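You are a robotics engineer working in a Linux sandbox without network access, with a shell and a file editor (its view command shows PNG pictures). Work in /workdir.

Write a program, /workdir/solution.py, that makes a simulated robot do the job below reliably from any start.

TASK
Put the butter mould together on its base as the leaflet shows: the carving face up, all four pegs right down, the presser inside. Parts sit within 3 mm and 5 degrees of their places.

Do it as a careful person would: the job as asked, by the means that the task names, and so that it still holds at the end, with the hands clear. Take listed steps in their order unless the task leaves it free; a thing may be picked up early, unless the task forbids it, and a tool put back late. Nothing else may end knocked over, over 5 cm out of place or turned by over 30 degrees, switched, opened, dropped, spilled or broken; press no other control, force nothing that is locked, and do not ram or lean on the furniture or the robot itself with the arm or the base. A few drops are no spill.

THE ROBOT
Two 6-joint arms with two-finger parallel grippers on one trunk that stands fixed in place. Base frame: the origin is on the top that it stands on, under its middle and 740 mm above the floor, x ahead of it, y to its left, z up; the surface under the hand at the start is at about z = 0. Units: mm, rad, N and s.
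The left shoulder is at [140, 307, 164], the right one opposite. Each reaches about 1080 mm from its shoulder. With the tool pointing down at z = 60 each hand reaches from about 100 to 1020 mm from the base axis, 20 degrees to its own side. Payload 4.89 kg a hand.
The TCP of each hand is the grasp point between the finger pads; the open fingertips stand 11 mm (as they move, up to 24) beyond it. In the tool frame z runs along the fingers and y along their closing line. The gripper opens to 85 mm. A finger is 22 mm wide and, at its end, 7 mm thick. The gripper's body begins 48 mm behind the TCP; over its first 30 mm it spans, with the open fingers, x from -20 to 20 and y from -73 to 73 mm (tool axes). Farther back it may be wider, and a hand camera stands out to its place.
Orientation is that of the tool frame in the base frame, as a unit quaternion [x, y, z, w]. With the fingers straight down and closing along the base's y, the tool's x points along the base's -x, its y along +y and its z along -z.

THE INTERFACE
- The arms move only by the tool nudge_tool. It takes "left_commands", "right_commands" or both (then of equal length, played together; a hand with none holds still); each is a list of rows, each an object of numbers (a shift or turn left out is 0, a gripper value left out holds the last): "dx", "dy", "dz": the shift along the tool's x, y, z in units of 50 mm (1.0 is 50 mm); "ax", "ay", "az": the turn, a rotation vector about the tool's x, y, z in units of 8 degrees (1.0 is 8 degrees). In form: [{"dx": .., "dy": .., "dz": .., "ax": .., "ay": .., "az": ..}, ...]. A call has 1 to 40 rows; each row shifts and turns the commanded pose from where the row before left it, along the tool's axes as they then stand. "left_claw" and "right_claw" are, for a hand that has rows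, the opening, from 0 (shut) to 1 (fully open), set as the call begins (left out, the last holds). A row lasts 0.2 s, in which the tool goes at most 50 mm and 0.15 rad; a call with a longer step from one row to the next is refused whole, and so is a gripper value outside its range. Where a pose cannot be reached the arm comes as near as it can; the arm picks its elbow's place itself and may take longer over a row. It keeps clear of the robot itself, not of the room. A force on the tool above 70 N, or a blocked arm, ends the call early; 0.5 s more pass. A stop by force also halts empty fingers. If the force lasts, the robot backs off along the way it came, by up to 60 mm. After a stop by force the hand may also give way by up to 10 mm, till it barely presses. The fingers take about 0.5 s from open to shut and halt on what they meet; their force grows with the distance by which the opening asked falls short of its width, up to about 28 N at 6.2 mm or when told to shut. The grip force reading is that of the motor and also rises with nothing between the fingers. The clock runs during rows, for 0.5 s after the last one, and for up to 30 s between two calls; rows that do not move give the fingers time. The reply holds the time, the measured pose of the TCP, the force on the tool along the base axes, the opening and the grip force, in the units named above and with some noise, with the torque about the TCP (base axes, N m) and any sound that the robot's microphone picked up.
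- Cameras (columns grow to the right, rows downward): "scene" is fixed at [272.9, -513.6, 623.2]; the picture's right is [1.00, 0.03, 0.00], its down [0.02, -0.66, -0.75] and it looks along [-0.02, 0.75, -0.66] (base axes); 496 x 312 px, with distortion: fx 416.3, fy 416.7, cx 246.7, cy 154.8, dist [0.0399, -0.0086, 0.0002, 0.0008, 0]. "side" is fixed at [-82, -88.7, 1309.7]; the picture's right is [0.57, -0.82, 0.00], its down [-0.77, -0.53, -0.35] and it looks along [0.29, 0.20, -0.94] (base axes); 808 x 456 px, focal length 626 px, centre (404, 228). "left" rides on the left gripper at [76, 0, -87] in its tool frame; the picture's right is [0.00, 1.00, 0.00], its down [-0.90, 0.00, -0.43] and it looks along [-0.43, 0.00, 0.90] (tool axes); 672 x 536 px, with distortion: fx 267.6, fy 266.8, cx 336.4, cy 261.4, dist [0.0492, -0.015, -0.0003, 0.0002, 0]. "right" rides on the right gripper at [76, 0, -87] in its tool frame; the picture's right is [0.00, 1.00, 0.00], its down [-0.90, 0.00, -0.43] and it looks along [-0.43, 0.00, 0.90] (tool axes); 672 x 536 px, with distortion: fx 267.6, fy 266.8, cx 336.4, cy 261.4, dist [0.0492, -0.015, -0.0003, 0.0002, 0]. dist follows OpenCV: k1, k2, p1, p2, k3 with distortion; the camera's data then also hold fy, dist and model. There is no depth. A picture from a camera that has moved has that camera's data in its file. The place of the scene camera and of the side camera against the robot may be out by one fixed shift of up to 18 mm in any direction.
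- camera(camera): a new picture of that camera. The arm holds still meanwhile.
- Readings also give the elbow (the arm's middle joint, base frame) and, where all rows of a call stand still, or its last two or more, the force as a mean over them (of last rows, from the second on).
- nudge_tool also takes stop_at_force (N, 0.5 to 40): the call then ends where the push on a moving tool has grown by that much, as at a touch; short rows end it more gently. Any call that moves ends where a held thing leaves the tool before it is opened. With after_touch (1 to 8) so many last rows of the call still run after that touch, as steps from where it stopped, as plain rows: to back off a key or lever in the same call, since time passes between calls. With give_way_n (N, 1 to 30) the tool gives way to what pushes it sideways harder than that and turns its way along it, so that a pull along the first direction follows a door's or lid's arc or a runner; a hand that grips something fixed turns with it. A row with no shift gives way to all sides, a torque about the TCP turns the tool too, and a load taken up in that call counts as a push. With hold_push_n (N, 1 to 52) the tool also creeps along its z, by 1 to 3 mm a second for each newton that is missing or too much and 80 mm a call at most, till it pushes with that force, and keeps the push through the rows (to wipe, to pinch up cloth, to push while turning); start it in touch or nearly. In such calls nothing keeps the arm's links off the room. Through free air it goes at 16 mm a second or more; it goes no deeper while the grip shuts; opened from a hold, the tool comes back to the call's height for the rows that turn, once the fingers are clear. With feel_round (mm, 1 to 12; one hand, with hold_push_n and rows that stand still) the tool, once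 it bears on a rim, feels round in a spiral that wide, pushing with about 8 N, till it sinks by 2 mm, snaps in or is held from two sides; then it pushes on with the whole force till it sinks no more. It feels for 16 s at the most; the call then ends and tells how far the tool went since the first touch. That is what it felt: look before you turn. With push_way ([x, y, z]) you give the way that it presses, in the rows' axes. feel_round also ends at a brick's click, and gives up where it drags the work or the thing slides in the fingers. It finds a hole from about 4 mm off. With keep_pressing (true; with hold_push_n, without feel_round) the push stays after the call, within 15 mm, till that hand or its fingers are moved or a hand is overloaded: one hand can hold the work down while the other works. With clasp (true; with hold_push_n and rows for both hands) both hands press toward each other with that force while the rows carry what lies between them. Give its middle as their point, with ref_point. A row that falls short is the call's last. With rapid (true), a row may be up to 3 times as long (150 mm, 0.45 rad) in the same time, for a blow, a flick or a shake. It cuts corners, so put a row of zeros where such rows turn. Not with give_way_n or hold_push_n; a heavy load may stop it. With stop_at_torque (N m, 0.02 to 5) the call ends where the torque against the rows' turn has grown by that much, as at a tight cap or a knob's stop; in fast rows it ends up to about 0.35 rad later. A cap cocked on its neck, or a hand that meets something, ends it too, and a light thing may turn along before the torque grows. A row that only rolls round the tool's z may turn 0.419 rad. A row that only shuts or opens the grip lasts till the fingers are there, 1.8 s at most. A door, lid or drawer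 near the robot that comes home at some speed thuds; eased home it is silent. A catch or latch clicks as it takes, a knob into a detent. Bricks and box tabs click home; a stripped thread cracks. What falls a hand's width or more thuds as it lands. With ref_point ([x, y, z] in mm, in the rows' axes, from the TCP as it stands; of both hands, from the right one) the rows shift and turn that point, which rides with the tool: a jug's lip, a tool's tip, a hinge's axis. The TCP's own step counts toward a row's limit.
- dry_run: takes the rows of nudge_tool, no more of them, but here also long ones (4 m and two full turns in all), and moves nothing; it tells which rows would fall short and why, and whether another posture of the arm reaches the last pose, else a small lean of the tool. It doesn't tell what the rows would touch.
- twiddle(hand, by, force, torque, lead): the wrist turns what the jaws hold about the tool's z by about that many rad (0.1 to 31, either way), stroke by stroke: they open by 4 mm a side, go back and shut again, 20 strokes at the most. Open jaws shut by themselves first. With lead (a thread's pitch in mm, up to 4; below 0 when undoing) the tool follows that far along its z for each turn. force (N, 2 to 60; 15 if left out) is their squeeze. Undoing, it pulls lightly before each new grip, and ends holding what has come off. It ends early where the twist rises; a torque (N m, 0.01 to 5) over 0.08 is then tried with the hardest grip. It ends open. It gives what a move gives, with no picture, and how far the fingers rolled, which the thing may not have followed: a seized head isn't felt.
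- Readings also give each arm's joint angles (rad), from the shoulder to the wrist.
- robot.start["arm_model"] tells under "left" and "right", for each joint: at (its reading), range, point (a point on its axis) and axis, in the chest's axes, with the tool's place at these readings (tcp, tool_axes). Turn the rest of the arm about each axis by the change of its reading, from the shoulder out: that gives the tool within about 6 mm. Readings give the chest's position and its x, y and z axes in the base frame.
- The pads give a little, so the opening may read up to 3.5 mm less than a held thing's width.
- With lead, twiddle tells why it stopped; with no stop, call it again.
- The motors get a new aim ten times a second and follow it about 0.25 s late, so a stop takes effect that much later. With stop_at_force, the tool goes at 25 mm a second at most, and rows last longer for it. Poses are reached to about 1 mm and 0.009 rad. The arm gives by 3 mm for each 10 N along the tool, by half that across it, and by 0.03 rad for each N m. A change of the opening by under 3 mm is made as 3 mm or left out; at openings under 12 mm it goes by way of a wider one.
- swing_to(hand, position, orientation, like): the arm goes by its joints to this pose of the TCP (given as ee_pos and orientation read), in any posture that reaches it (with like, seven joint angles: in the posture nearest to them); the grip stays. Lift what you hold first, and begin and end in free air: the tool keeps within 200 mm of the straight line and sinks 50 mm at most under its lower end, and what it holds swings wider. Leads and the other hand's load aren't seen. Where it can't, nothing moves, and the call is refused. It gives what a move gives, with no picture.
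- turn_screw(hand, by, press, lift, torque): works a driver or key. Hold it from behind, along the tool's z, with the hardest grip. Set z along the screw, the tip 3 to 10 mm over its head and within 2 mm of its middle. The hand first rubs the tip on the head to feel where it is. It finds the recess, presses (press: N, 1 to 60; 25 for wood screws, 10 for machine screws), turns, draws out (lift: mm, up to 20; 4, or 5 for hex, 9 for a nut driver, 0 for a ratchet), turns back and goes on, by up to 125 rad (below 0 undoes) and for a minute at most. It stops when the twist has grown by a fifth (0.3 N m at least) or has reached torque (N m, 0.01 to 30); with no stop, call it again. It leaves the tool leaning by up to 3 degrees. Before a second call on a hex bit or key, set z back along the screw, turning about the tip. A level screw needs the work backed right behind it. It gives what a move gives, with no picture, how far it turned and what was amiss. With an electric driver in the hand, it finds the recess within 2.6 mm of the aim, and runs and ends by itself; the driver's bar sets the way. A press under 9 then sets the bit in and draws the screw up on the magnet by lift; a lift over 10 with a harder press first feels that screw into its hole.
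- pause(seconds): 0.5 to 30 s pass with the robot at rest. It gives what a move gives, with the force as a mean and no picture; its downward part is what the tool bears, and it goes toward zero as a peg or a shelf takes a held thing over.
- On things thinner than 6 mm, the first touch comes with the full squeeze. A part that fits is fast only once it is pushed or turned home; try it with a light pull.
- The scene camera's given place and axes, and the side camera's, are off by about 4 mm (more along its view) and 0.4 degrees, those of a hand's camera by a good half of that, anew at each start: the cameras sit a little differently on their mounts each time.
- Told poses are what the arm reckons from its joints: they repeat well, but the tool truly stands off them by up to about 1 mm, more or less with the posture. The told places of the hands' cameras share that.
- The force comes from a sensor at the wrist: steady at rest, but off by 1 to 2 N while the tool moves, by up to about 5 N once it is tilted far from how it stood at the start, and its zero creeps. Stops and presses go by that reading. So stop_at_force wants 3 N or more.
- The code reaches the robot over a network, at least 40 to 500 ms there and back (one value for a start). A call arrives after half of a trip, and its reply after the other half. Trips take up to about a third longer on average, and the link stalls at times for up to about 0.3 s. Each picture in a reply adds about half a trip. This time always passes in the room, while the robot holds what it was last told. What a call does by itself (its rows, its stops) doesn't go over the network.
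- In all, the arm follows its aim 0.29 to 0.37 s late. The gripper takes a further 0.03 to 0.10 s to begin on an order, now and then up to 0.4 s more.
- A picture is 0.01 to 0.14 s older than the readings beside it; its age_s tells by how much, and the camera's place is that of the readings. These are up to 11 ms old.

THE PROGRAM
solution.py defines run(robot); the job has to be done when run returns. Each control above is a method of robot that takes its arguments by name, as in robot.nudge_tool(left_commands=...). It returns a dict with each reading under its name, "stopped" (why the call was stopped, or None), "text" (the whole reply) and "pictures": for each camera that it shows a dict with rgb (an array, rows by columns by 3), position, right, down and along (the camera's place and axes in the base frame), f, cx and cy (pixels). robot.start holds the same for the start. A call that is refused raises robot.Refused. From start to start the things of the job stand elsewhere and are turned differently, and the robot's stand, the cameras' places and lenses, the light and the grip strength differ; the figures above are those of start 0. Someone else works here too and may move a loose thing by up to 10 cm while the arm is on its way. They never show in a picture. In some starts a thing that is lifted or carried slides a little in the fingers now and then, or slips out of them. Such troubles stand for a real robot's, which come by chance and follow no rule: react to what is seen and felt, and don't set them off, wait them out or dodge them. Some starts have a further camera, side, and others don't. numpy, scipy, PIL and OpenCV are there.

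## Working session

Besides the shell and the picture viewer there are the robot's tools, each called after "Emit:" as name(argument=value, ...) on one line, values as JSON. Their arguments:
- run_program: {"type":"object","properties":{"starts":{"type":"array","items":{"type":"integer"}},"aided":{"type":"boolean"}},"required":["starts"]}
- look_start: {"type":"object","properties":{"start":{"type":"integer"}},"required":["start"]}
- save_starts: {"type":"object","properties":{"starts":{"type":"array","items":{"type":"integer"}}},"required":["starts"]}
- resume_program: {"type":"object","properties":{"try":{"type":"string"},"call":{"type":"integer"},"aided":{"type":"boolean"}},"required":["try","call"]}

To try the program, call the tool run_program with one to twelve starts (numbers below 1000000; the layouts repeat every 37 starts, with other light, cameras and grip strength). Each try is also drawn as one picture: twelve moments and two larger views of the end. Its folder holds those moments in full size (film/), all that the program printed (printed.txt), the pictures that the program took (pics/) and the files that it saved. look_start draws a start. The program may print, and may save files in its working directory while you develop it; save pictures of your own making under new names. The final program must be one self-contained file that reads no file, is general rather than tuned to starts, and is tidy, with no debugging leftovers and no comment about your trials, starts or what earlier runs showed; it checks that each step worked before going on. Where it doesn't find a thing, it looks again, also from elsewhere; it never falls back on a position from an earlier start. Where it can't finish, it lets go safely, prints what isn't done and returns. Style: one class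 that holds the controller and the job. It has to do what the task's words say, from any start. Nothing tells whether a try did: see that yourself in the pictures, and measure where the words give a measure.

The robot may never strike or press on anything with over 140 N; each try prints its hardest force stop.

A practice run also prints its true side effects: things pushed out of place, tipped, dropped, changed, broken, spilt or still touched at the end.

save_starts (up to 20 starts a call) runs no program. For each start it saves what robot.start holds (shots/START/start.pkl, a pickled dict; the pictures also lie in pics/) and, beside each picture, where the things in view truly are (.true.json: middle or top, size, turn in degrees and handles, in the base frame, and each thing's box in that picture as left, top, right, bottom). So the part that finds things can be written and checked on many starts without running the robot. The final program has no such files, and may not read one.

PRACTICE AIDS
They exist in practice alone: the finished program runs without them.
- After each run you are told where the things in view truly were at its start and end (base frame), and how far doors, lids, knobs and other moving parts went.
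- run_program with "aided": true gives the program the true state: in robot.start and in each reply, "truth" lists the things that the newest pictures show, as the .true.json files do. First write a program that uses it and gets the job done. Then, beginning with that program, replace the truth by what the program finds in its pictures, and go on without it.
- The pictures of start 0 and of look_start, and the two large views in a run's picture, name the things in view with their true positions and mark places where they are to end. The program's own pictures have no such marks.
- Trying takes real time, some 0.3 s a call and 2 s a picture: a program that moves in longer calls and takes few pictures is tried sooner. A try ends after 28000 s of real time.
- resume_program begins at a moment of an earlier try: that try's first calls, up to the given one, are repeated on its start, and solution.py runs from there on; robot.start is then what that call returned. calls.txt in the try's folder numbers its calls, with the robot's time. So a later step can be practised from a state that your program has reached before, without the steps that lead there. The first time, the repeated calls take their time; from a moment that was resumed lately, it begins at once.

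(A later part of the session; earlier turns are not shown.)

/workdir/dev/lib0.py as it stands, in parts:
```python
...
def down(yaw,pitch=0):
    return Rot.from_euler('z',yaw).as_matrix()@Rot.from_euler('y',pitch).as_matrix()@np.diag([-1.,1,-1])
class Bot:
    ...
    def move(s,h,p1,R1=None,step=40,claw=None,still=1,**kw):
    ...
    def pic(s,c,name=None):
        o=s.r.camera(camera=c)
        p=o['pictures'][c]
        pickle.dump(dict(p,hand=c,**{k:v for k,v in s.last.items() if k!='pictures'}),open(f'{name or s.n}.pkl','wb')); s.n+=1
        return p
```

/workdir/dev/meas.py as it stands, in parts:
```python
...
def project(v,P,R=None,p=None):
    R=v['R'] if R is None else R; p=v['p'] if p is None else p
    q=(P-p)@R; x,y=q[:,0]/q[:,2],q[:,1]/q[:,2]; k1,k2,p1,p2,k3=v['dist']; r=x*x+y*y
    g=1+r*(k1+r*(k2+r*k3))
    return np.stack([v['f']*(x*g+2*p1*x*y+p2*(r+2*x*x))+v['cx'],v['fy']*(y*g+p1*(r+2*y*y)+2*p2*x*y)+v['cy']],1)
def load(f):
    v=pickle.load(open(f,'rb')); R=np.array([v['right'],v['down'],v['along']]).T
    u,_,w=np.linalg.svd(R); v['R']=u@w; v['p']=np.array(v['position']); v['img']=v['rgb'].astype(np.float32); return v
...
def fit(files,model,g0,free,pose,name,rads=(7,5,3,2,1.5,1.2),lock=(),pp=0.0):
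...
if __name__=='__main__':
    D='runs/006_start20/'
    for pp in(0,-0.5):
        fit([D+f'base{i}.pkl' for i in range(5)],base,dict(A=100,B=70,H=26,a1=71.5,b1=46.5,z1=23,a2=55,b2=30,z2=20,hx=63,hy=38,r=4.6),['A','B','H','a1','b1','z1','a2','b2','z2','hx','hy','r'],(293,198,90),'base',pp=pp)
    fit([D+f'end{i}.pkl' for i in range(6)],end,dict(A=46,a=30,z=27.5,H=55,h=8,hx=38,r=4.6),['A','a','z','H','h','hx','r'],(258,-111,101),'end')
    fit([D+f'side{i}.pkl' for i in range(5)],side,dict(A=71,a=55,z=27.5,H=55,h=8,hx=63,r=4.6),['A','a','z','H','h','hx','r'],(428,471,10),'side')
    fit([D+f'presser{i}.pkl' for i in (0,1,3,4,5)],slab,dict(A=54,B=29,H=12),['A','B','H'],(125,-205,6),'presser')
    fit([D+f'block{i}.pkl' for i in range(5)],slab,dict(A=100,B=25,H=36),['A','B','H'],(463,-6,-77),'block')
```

View /workdir/a.png

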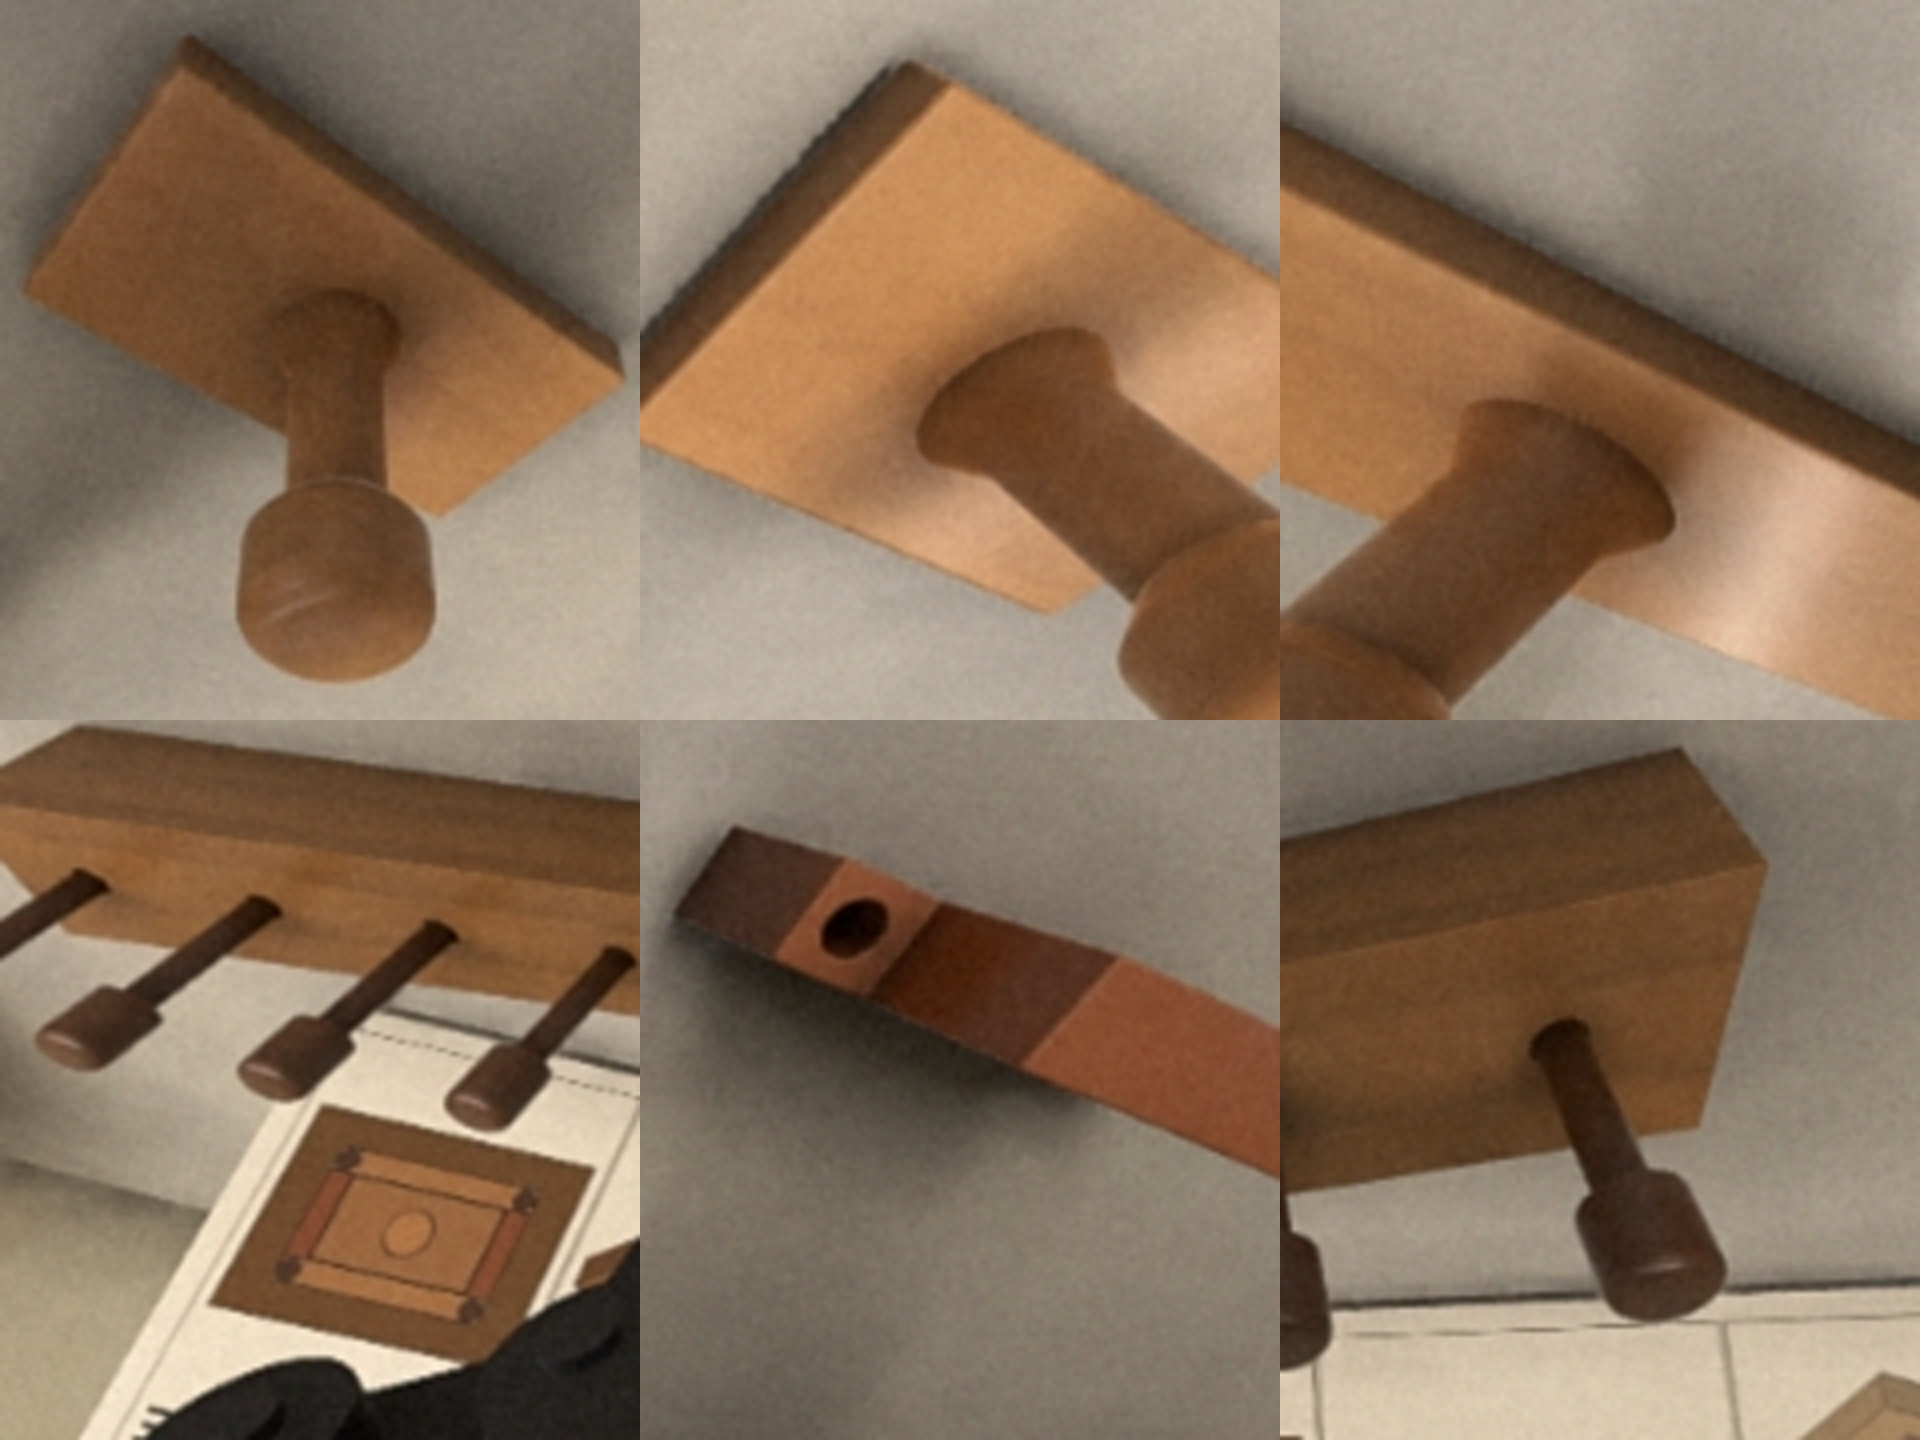

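```bash
cd /workdir; cat > dev/meas2.py <<'EOF'
import sys; sys.path.insert(0,'dev')
import meas; from meas import *
D='runs/006_start20/'
l0=meas.load
for gam in (1.0,2.2):
    def ld(f):
        v=l0(f); v['img']=((v['img']/160)**gam*160).astype(np.float32); return v
    meas.load=ld
    print('gamma',gam)
    import io,contextlib
    def q(*a,**k):
        s=io.StringIO()
        with contextlib.redirect_stdout(s): r=fit(*a,**k)
        print(s.getvalue().split('\n')[0]); return r
    for pp in (0,-0.5):
      q([D+f'base{i}.pkl' for i in range(5)],base,dict(A=100,B=70,H=26,a1=71.5,b1=46.5,z1=22,a2=55,b2=30,z2=18,hx=63,hy=38,r=4.6),['A','B','H','a1','b1','z1','a2','b2','z2','hx','hy','r'],(293,198,90),'base',rads=(7,4,2,1.5,1.2,1),pp=pp)
    q([D+f'end{i}.pkl' for i in range(6)],end,dict(A=46,a=30,z=27.5,H=55,h=8,hx=38,r=4.6),['A','a','z','H','h','hx','r'],(258,-111,101),'end')
    q([D+f'side{i}.pkl' for i in range(5)],side,dict(A=71,a=55,z=27.5,H=55,h=8,hx=63,r=4.6),['A','a','z','H','h','hx','r'],(428,471,10),'side')
    Vp,Cp=q([D+f'presser{i}.pkl' for i in (0,1,3,4,5)],slab,dict(A=54,B=29,H=12),['A','B','H'],(125,-205,6),'presser')
    Vb,Cb=q([D+f'block{i}.pkl' for i in range(5)],slab,dict(A=100,B=25,H=36),['A','B','H'],(463,-6,-77),'block')
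# side projection onto the plane through the axis
def flat(v,R,p,o,w,z0,z1,S=10):
    d=p-o; d[2]=0; d/=np.linalg.norm(d); u=np.array([-d[1],d[0],0])
    a,z=np.meshgrid(np.arange(-w,w,1/S),np.arange(z1,z0,-1/S))
    P=o+a.reshape(-1,1)*u+z.reshape(-1,1)*[0,0,1]
    uv=project(v,P,R,p).reshape(*a.shape,2).astype(np.float32)
    im=cv2.remap(v['rgb'][:,:,::-1].copy(),uv[...,0],uv[...,1],cv2.INTER_CUBIC)
    for zz in range(z0,z1,10): cv2.line(im,(0,(z1-zz)*S),(30,(z1-zz)*S),(0,255,0)); cv2.putText(im,str(zz),(0,(z1-zz)*S-3),0,.5,(0,255,0))
    for x in range(-w,w,5): cv2.line(im,((x+w)*S,0),((x+w)*S,15),(0,255,0))
    el=np.degrees(np.arctan2(p[2]-70,np.linalg.norm((p-o)[:2]))); cv2.putText(im,'%.0f'%el,(50,40),0,.7,(0,255,0))
    return im
ims=[flat(Vp[3],*Cp[3],np.zeros(3),25,0,110)]
ims+=[flat(Vb[i],*Cb[i],np.array([x,0,0.]),15,0,110) for i,x in ((1,25),(1,-25),(2,75),(3,-75))]
cv2.imwrite('a.png',np.hstack(ims))
EOF
python3 dev/meas2.py
```

```text
gamma 1.0
base {'A': 99.79, 'B': 69.85, 'H': 25.01, 'a1': 71.65, 'b1': 46.73, 'z1': 21.17, 'a2': 55.09, 'b2': 30.18, 'z2': 21.02, 'hx': 62.89, 'hy': 37.95, 'r': 4.56} mount [ 1.59  0.42 -2.21  1.45 -2.33  4.57] obj [1.3  0.59 0.98] med 0.12688016174367953
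base {'A': 99.91, 'B': 69.95, 'H': 25.27, 'a1': 71.76, 'b1': 46.81, 'z1': 21.42, 'a2': 55.17, 'b2': 30.22, 'z2': 21.28, 'hx': 62.99, 'hy': 38.01, 'r': 4.57} mount [ 1.13  0.59 -2.61  2.17 -2.03  3.52] obj [1.29 0.69 0.71] med 0.12513054374223792
end {'A': 45.52, 'a': 29.21, 'z': 26.76, 'H': 54.51, 'h': 7.87, 'hx': 37.76, 'r': 4.41} mount [ 0.12  0.74 -1.81  1.78  2.4  -0.25] obj [ 1.42  0.16 -0.54] med 0.16086604206192254
side {'A': 70.45, 'a': 54.19, 'z': 27.68, 'H': 54.39, 'h': 7.77, 'hx': 62.63, 'r': 4.41} mount [-1.34 -2.45 -0.53 -2.22  2.19 -1.77] obj [-0.23 -0.15 -0.14] med 0.10756104807899
presser {'A': 53.63, 'B': 28.5, 'H': 10.75} mount [-0.26 -0.27 -1.7   0.08  2.    2.36] obj [ 0.2   1.23 -0.13] med 0.2085565102100473
block {'A': 98.79, 'B': 24.7, 'H': 35.24} mount [ 0.53 -0.22 -0.4   0.38  0.73  1.29] obj [-0.51 -0.32 -0.75] med 0.08817932022237865
gamma 2.2
base {'A': 99.71, 'B': 69.77, 'H': 24.12, 'a1': 71.65, 'b1': 46.74, 'z1': 20.13, 'a2': 55.12, 'b2': 30.23, 'z2': 20.08, 'hx': 62.83, 'hy': 37.9, 'r': 4.73} mount [ 1.61 -0.37 -1.28  1.24 -2.22  4.03] obj [1.41 0.47 0.88] med 0.119442763267059
base {'A': 99.84, 'B': 69.84, 'H': 25.7, 'a1': 71.74, 'b1': 46.8, 'z1': 21.73, 'a2': 55.18, 'b2': 30.26, 'z2': 21.69, 'hx': 62.91, 'hy': 37.95, 'r': 4.74} mount [ 1.08  0.52 -2.65  1.92 -1.79  2.86] obj [1.37 0.61 0.58] med 0.11978155130103381
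end {'A': 45.45, 'a': 29.2, 'z': 26.7, 'H': 54.31, 'h': 7.84, 'hx': 37.68, 'r': 4.57} mount [ 0.42  0.18 -1.3   0.67  1.4   0.39] obj [ 1.44  0.14 -0.32] med 0.1556835027980407
side {'A': 70.48, 'a': 54.23, 'z': 27.44, 'H': 54.33, 'h': 7.73, 'hx': 62.62, 'r': 4.55} mount [-0.83 -2.35 -0.42 -1.83  0.45 -0.67] obj [-0.26 -0.02  0.19] med 0.12201933557703425
presser {'A': 52.36, 'B': 27.83, 'H': 10.7} mount [-1.21  1.33  0.59  5.29  5.32  1.25] obj [ 0.26  1.17 -1.05] med 0.2245044522295179
block {'A': 98.75, 'B': 24.71, 'H': 35.4} mount [ 0.77 -0.22 -0.33  0.51  0.14  1.39] obj [-0.52 -0.26 -0.69] med 0.10253556935159999
```

View /workdir/a.png

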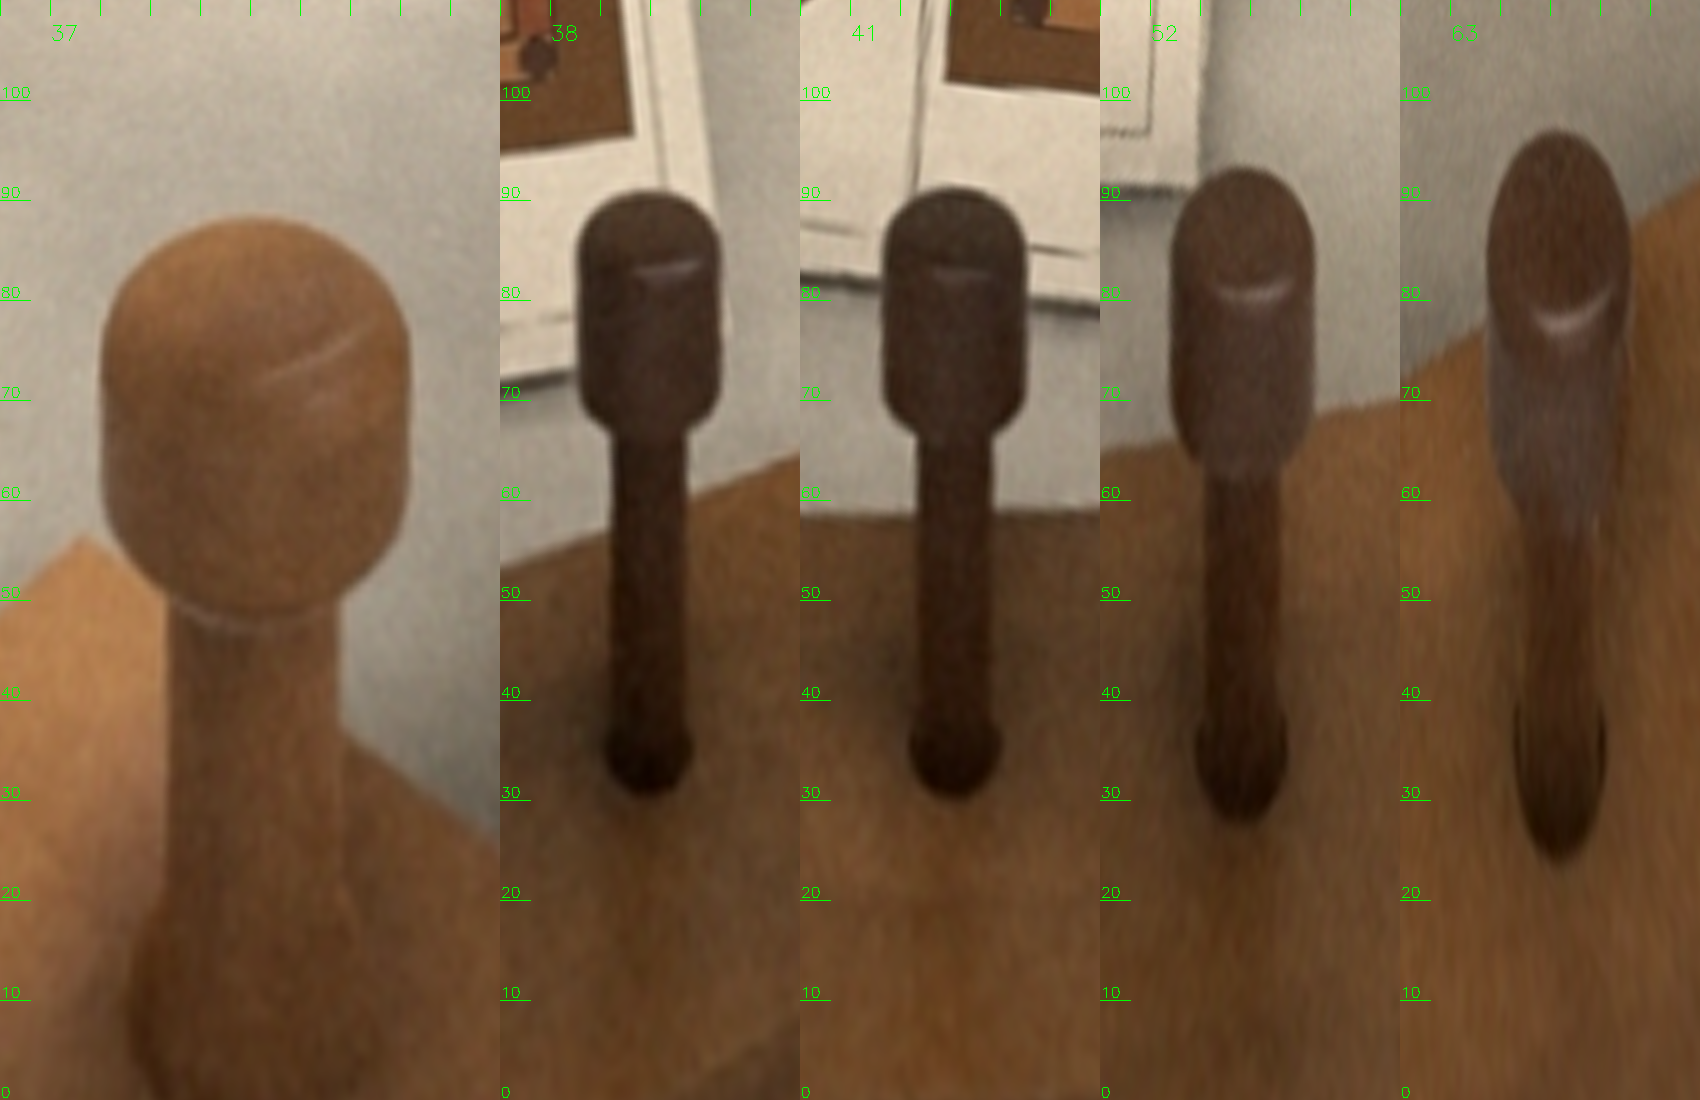

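```bash
cd /workdir; cat dev/lib0.py > solution.py; cat >> solution.py <<'EOF'
def run(robot):
    b=Bot(robot)
    b.move('left',[420,420,420])
    b.move('right',[450,-250,400])
    b.move('right',[450,-250,400],down(1.2))
    b.move('right',[450,-250,400],down(2.3))
    b.move('right',[400,-250,350],down(2.6,-0.6)); b.pic('right','m0')
    b.move('right',[350,-250,350],down(2.4,-1.1)); b.pic('right','m1')
    b.move('right',[350,-250,350],down(1.7,-1.1)); b.pic('right','m2')
    b.move('right',[400,-100,350],down(1.6,-1.1)); b.pic('right','m3')
    b.move('right',[400,100,350],down(1.57,-1.1)); b.pic('right','g0')
    b.move('left',[420,420,420],down(1.57)); b.pic('right','g1')
    b.move('left',[420,420,420],down(1.57),claw=0.19,still=4); b.pic('right','g2')
    b.move('left',[420,420,420],down(0),claw=1); b.pic('right','g3')
    b.move('right',[400,-200,400],down(1.57,0))
    b.move('right',[400,-200,400],down(0.5,0))
    b.move('right',[400,-200,400],down(-0.5,-0.7));b.pic('right','w0')
    b.move('right',[400,-200,400],down(-1.3,-0.7));b.pic('right','w1')
    b.move('right',[400,-400,400],down(0,0))
    b.move('left',[420,350,420],down(1.2,-0.7)); b.pic('left','w2')
    b.move('left',[420,350,420],down(0,0))
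    b.move('left',[420,250,400],down(-1.2,0))
    b.move('left',[400,250,350],down(-2.6,-0.6)); b.pic('left','m4')
    b.move('left',[350,250,350],down(-2.4,-1.1)); b.pic('left','m5')
    b.move('left',[300,250,200],down(-2.4,-0.6)); b.pic('left','m6')
EOF
```

```text
(no output)
```

Emit:
run_program(starts=[20], aided=true)

```text
start 20: the program ran to its end; ended at 77 s after 37 calls; force stops 0; side effects: none; picture: runs/007_start20/film.png
truly, at the start (base frame, mm): mould base middle [293.0, 198.0, 13.0], turned 90.0 degrees; carved plate middle [200.0, 445.0, 7.0], turned -18.0 degrees; end board middle [258.0, -111.0, 28.0], turned 101.0 degrees; side board middle [440.0, 291.0, 28.0], turned -87.0 degrees; end board middle [136.0, 212.0, 28.0], turned -22.0 degrees; side board middle [428.0, 471.0, 28.0], turned 10.0 degrees; corner peg middle [446.0, 67.0, 49.0], turned -77.0 degrees; corner peg middle [457.0, 19.0, 49.0], turned -77.0 degrees; corner peg middle [469.0, -30.0, 49.0], turned -77.0 degrees; corner peg middle [481.0, -78.0, 49.0], turned -77.0 degrees; butter presser middle [125.0, -205.0, 42.0], turned 6.0 degrees; leaflet middle [644.0, 155.0, 133.0], turned -86.0 degrees; peg block middle [463.0, -6.0, 18.0], turned -77.0 degrees; buttermilk basin middle [650.0, -310.0, 43.0], turned -90.0 degrees; butter paddle middle [530.0, 624.0, 7.0], turned 93.0 degrees
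truly, at the end (base frame, mm): mould base middle [293.0, 198.0, 13.0], turned 90.0 degrees; carved plate middle [200.0, 445.0, 7.0], turned -18.0 degrees; end board middle [258.0, -111.0, 28.0], turned 101.0 degrees; side board middle [440.0, 291.0, 28.0], turned -87.0 degrees; end board middle [136.0, 212.0, 28.0], turned -22.0 degrees; side board middle [428.0, 471.0, 28.0], turned 10.0 degrees; corner peg middle [446.0, 67.0, 49.0], turned -77.0 degrees; corner peg middle [457.0, 19.0, 49.0], turned -77.0 degrees; corner peg middle [469.0, -30.0, 49.0], turned -77.0 degrees; corner peg middle [481.0, -78.0, 49.0], turned -77.0 degrees; butter presser middle [125.0, -205.0, 42.0], turned 6.0 degrees; peg block middle [463.0, -6.0, 18.0], turned -77.0 degrees; leaflet middle [644.0, 155.0, 133.0], turned -86.0 degrees
move left [420. 420. 420.] err [ 0.2 -0.2 -0.2] [ 0.   -0.11  0.  ] None 1.9 F [0.7, -0.4, -0.9] w 85.1
move right [ 450. -250.  400.] err [ 0.   0.8 -0.2] [ 0.   -0.11  0.  ] None 4.4 F [0.2, -0.2, -0.4] w 85.1
move right [ 450. -250.  400.] err [-0.1 -0.1 -0.4] [0.   0.   0.06] None 7.7 F [0.1, -0.3, -1.2] w 85.1
move right [ 450. -250.  400.] err [0.  0.  0.1] [-0.1   0.05 -0.09] None 11.0 F [0.2, 0.0, -0.6] w 85.1
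move right [ 400. -250.  350.] err [0.  0.3 0.7] [ 0.15 -0.03  0.15] None 13.5 F [-1.7, 0.0, -0.3] w 85.1
move right [ 350. -250.  350.] err [0.1 0.2 0.1] [ 0.06 -0.07  0.21] None 16.4 F [-2.8, 0.1, -1.6] w 85.1
move right [ 350. -250.  350.] err [ 0.2  0.2 -0.3] [-0.22 -0.02  0.21] None 19.5 F [-2.7, 0.5, -1.6] w 85.1
move right [ 400. -100.  350.] err [-0.4 -0.3  0. ] [0.01 0.18 0.05] None 22.3 F [-2.8, 0.3, -0.9] w 85.1
move right [400. 100. 350.] err [-0.1 -0.1  0.4] [-0.1  -0.08  0.18] None 25.2 F [-3.1, -0.4, -1.3] w 85.1
move left [420. 420. 420.] err [ 0.5 -0.1  0.2] [ 0.    0.16 -0.12] None 29.9 F [0.2, -0.3, -0.6] w 85.1
move left [420. 420. 420.] err [ 0.5 -0.2  0.2] [ 0.    0.16 -0.12] None 33.0 F [0.4, 0.1, -0.2] w 16.3
move left [420. 420. 420.] err [ 0.5 -0.2 -0.1] [0. 0. 0.] None 37.7 F [0.2, 0.6, -0.4] w 85.1
move right [ 400. -200.  400.] err [-0.2 -0.2 -0.2] [0.16 0.16 0.05] None 41.6 F [-0.6, 0.1, -0.1] w 85.1
move right [ 400. -200.  400.] err [-0.1 -0.1 -0.7] [ 0.14 -0.08 -0.16] None 44.7 F [0.1, 0.7, -0.1] w 85.1
move right [ 400. -200.  400.] err [-0.5 -0.5 -0.3] [ 0.05 -0.1   0.08] None 48.1 F [1.2, -0.3, -0.7] w 85.1
move right [ 400. -200.  400.] err [-0.5 -0.1 -0.2] [ 0.22  0.11 -0.15] None 51.4 F [1.3, -0.7, -0.6] w 85.1
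move right [ 400. -400.  400.] err [-0.5 -0.5 -0.5] [-0.11 -0.23 -0.11] None 55.8 F [-0.8, 0.0, -0.4] w 85.1
move left [420. 350. 420.] err [0.  0.2 0.2] [-0.03 -0.3  -0.03] None 59.5 F [0.6, 0.0, -0.6] w 85.1
move left [420. 350. 420.] err [-0.2 -0.2  0. ] [0. 0. 0.] None 63.8 F [0.2, 0.6, -0.2] w 85.1
move left [420. 250. 400.] err [-0.6  0.1  0.8] [-0.22 -0.12 -0.15] None 67.1 F [0.5, 0.3, 0.0] w 85.1
move left [400. 250. 350.] err [ 0.  -0.2  0.4] [-0.02  0.01 -0.08] None 70.9 F [0.0, -0.1, -0.3] w 85.1
move left [350. 250. 350.] err [-0.1  0.2  0.8] [ 0.15  0.01 -0.08] None 73.8 F [1.1, -1.2, 0.6] w 85.1
move left [300. 250. 200.] err [-0.3  0.2  0.4] [-0.   -0.07 -0.14] None 76.7 F [0.7, 0.1, 0.1] w 85.1
```

```bash
cd /workdir/runs/007*/; python3 -c "
import pickle,cv2,numpy as np
n='m0 m1 m2 m4 m5 m6 g0 g2 g3 w0 w1 w2'.split()
im=[pickle.load(open(k+'.pkl','rb'))['rgb'][:430,:,::-1] for k in n]
cv2.imwrite('/workdir/a.jpg',np.vstack([np.hstack(im[i*3:i*3+3]) for i in range(4)]))
"
```

```text
(no output)
```

View /workdir/a.jpg

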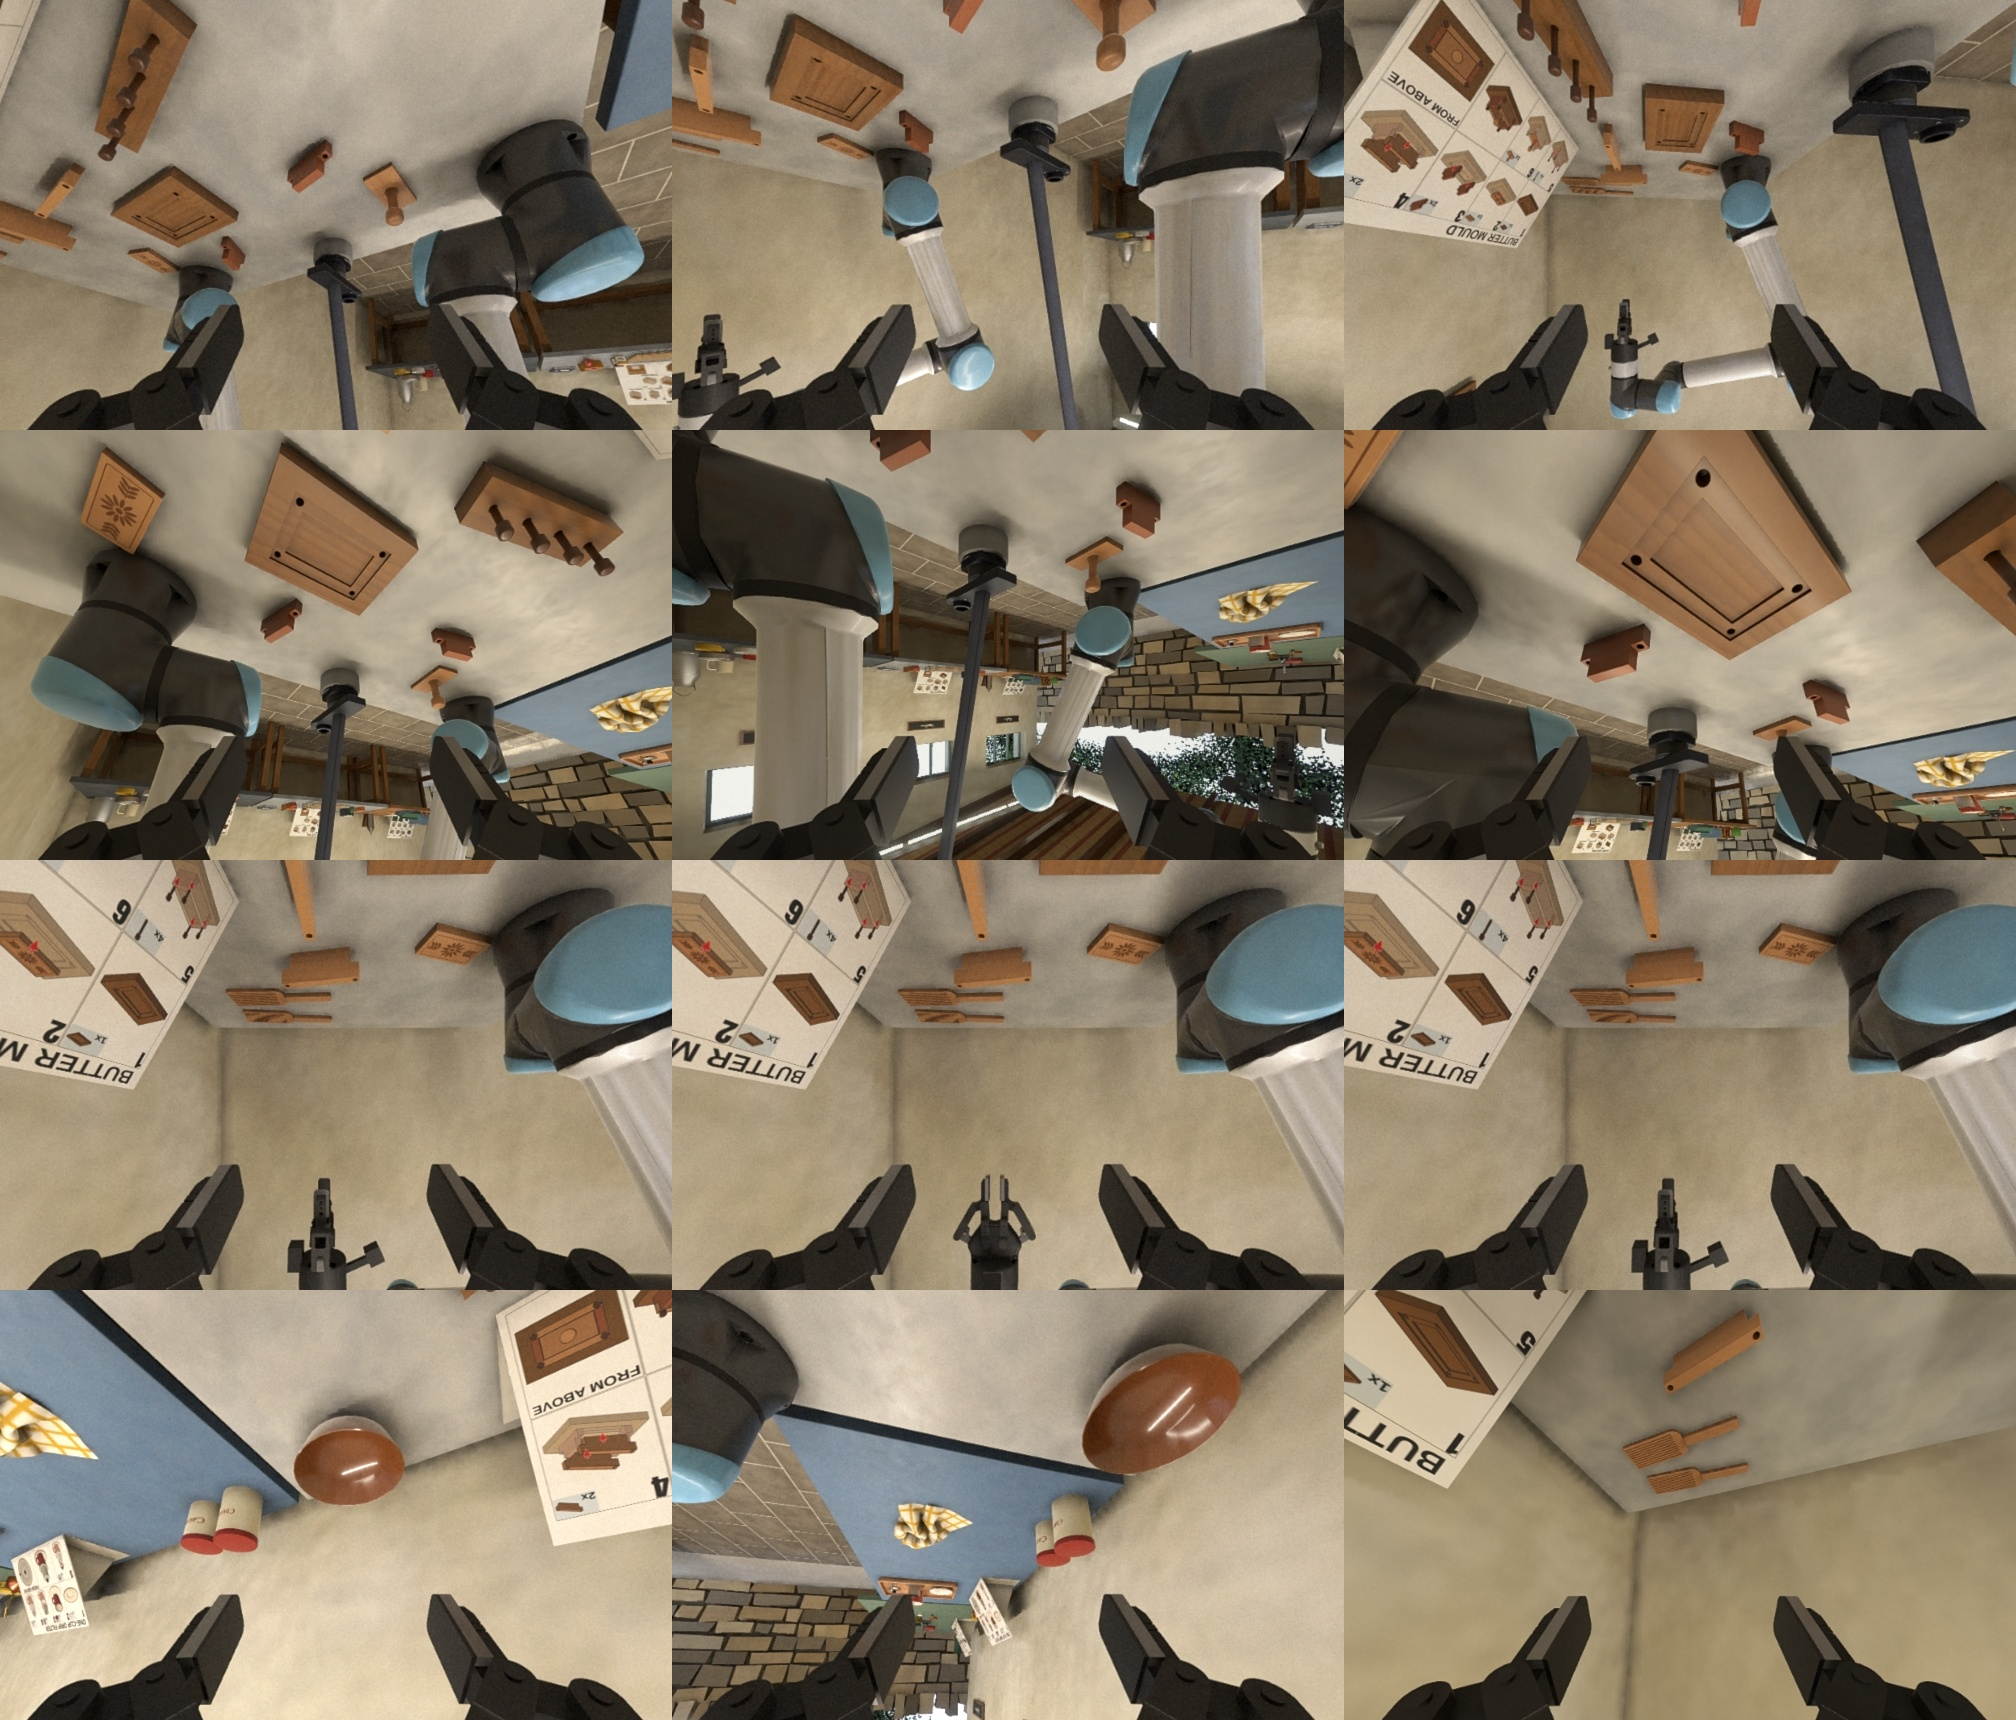

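```bash
cd /workdir; cat > dev/tri.py <<'EOF'
import sys; sys.path.insert(0,'dev')
from meas import *
import glob
D=glob.glob('runs/007*/')[0]
V={k:load(D+k+'.pkl') for k in 'm0 m1 m2 m3 m4 m5 m6 g0 g1 g2 g3 w0 w1 w2'.split()}
def ray(k,u,v):
    c=V[k]; K=np.array([[c['f'],0,c['cx']],[0,c['fy'],c['cy']],[0,0,1]])
    q=cv2.undistortPoints(np.array([[[u,v]]],float),K,np.array(c['dist']))[0,0]
    d=c['R']@[*q,1]; return c['p'],d/np.linalg.norm(d)
def line(obs,zs):
    N=[];b=[]
    for k,a,c in obs:
        p,d=ray(k,*a);_,e=ray(k,*c);n=np.cross(d,e);n/=np.linalg.norm(n);N.append(n);b.append(n@p)
    N=np.array(N);b=np.array(b)
    for z in zs:
        x=np.linalg.lstsq(N[:,:2],b-N[:,2]*z,rcond=None)[0]; print(z,x,N[:,:2]@x+N[:,2]*z-b)
def onz(k,u,v,z=0):
    p,d=ray(k,u,v); return p+d*(z-p[2])/d[2]
line([('m1',(361,170),(392,428)),('m2',(547,125),(615,400)),('m4',(339,285),(328,428)),('m5',(311,165),(275,428))],[100,400,800])
print('wall corner');line([('m2',(208,250),(207,330)),('g0',(221,200),(222,290)),('w2',(293,240),(283,420))],[0,400])
print('table corner',onz('w2',285,221),onz('g0',212,167),onz('w0',299,212))
# overlay
def draw(k,segs):
    c=V[k]; im=c['rgb'][:,:,::-1].copy(); S=3; im=cv2.resize(im,None,fx=S,fy=S,interpolation=cv2.INTER_CUBIC)
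    for a,b in segs:
        uv=project(c,np.array([a,b],float))*S; cv2.line(im,tuple(uv[0].astype(int)),tuple(uv[1].astype(int)),(0,255,0),1,cv2.LINE_AA)
    return im
def box(lo,hi):
    c=np.array([[x,y,z] for x in(lo[0],hi[0]) for y in(lo[1],hi[1]) for z in(lo[2],hi[2])])
    return [(c[i],c[j]) for i in range(8) for j in range(i) if bin(i^j).count('1')==1]
segs=box((-50,-50,0),(50,50,40))+box((-100,-25,80),(60,25,100))
a=draw('m2',segs)[0:600,1400:2000]; b=draw('m3',segs); c=draw('m6',segs)[700:1300,700:1300]; d=draw('m5',segs)[200:800,650:1250]
cv2.imwrite('a.png',np.hstack([a,c,d]))
# gripper in its x-z and y-z planes
def plane(k,ax):
    c=V[k]; R=Rot.from_quat(c['left_orientation']).as_matrix(); o=np.array(c['left_ee_pos']); S=4
    a,z=np.meshgrid(np.arange(-110,110,1/S),np.arange(-160,40,1/S))
    P=o+a.reshape(-1,1)*R[:,ax]+z.reshape(-1,1)*R[:,2]
    uv=project(c,P).reshape(*a.shape,2).astype(np.float32)
    im=cv2.remap(c['rgb'][:,:,::-1].copy(),uv[...,0],uv[...,1],cv2.INTER_CUBIC); im=np.clip(im*1.5,0,255).astype(np.uint8)
    for t in range(-100,110,20): cv2.line(im,((t+110)*S,0),((t+110)*S,800),(0,160,0) if t else (0,0,255))
    for t in range(-160,40,20): cv2.line(im,(0,(t+160)*S),(880,(t+160)*S),(0,160,0) if t else (0,0,255))
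    return im
cv2.imwrite('b.png',np.hstack([plane('g0',0),plane('g2',1)]))
EOF
python3 dev/tri.py
```

```text
100 [1.34 1.22] [-1.84  1.91 -1.46  1.64]
400 [-61.81  -2.16] [-6.31  5.74  4.62 -3.83]
800 [-146.01   -6.66] [-12.26  10.86  12.73 -11.12]
wall corner
0 [764.59 855.27] [ 5.39 -8.65  3.31]
400 [772.33 888.81] [ 4.21 -6.76  2.58]
table corner [769.85 819.7    0.  ] [790.35 832.57   0.  ] [ 775.72 -518.5     0.  ]
```

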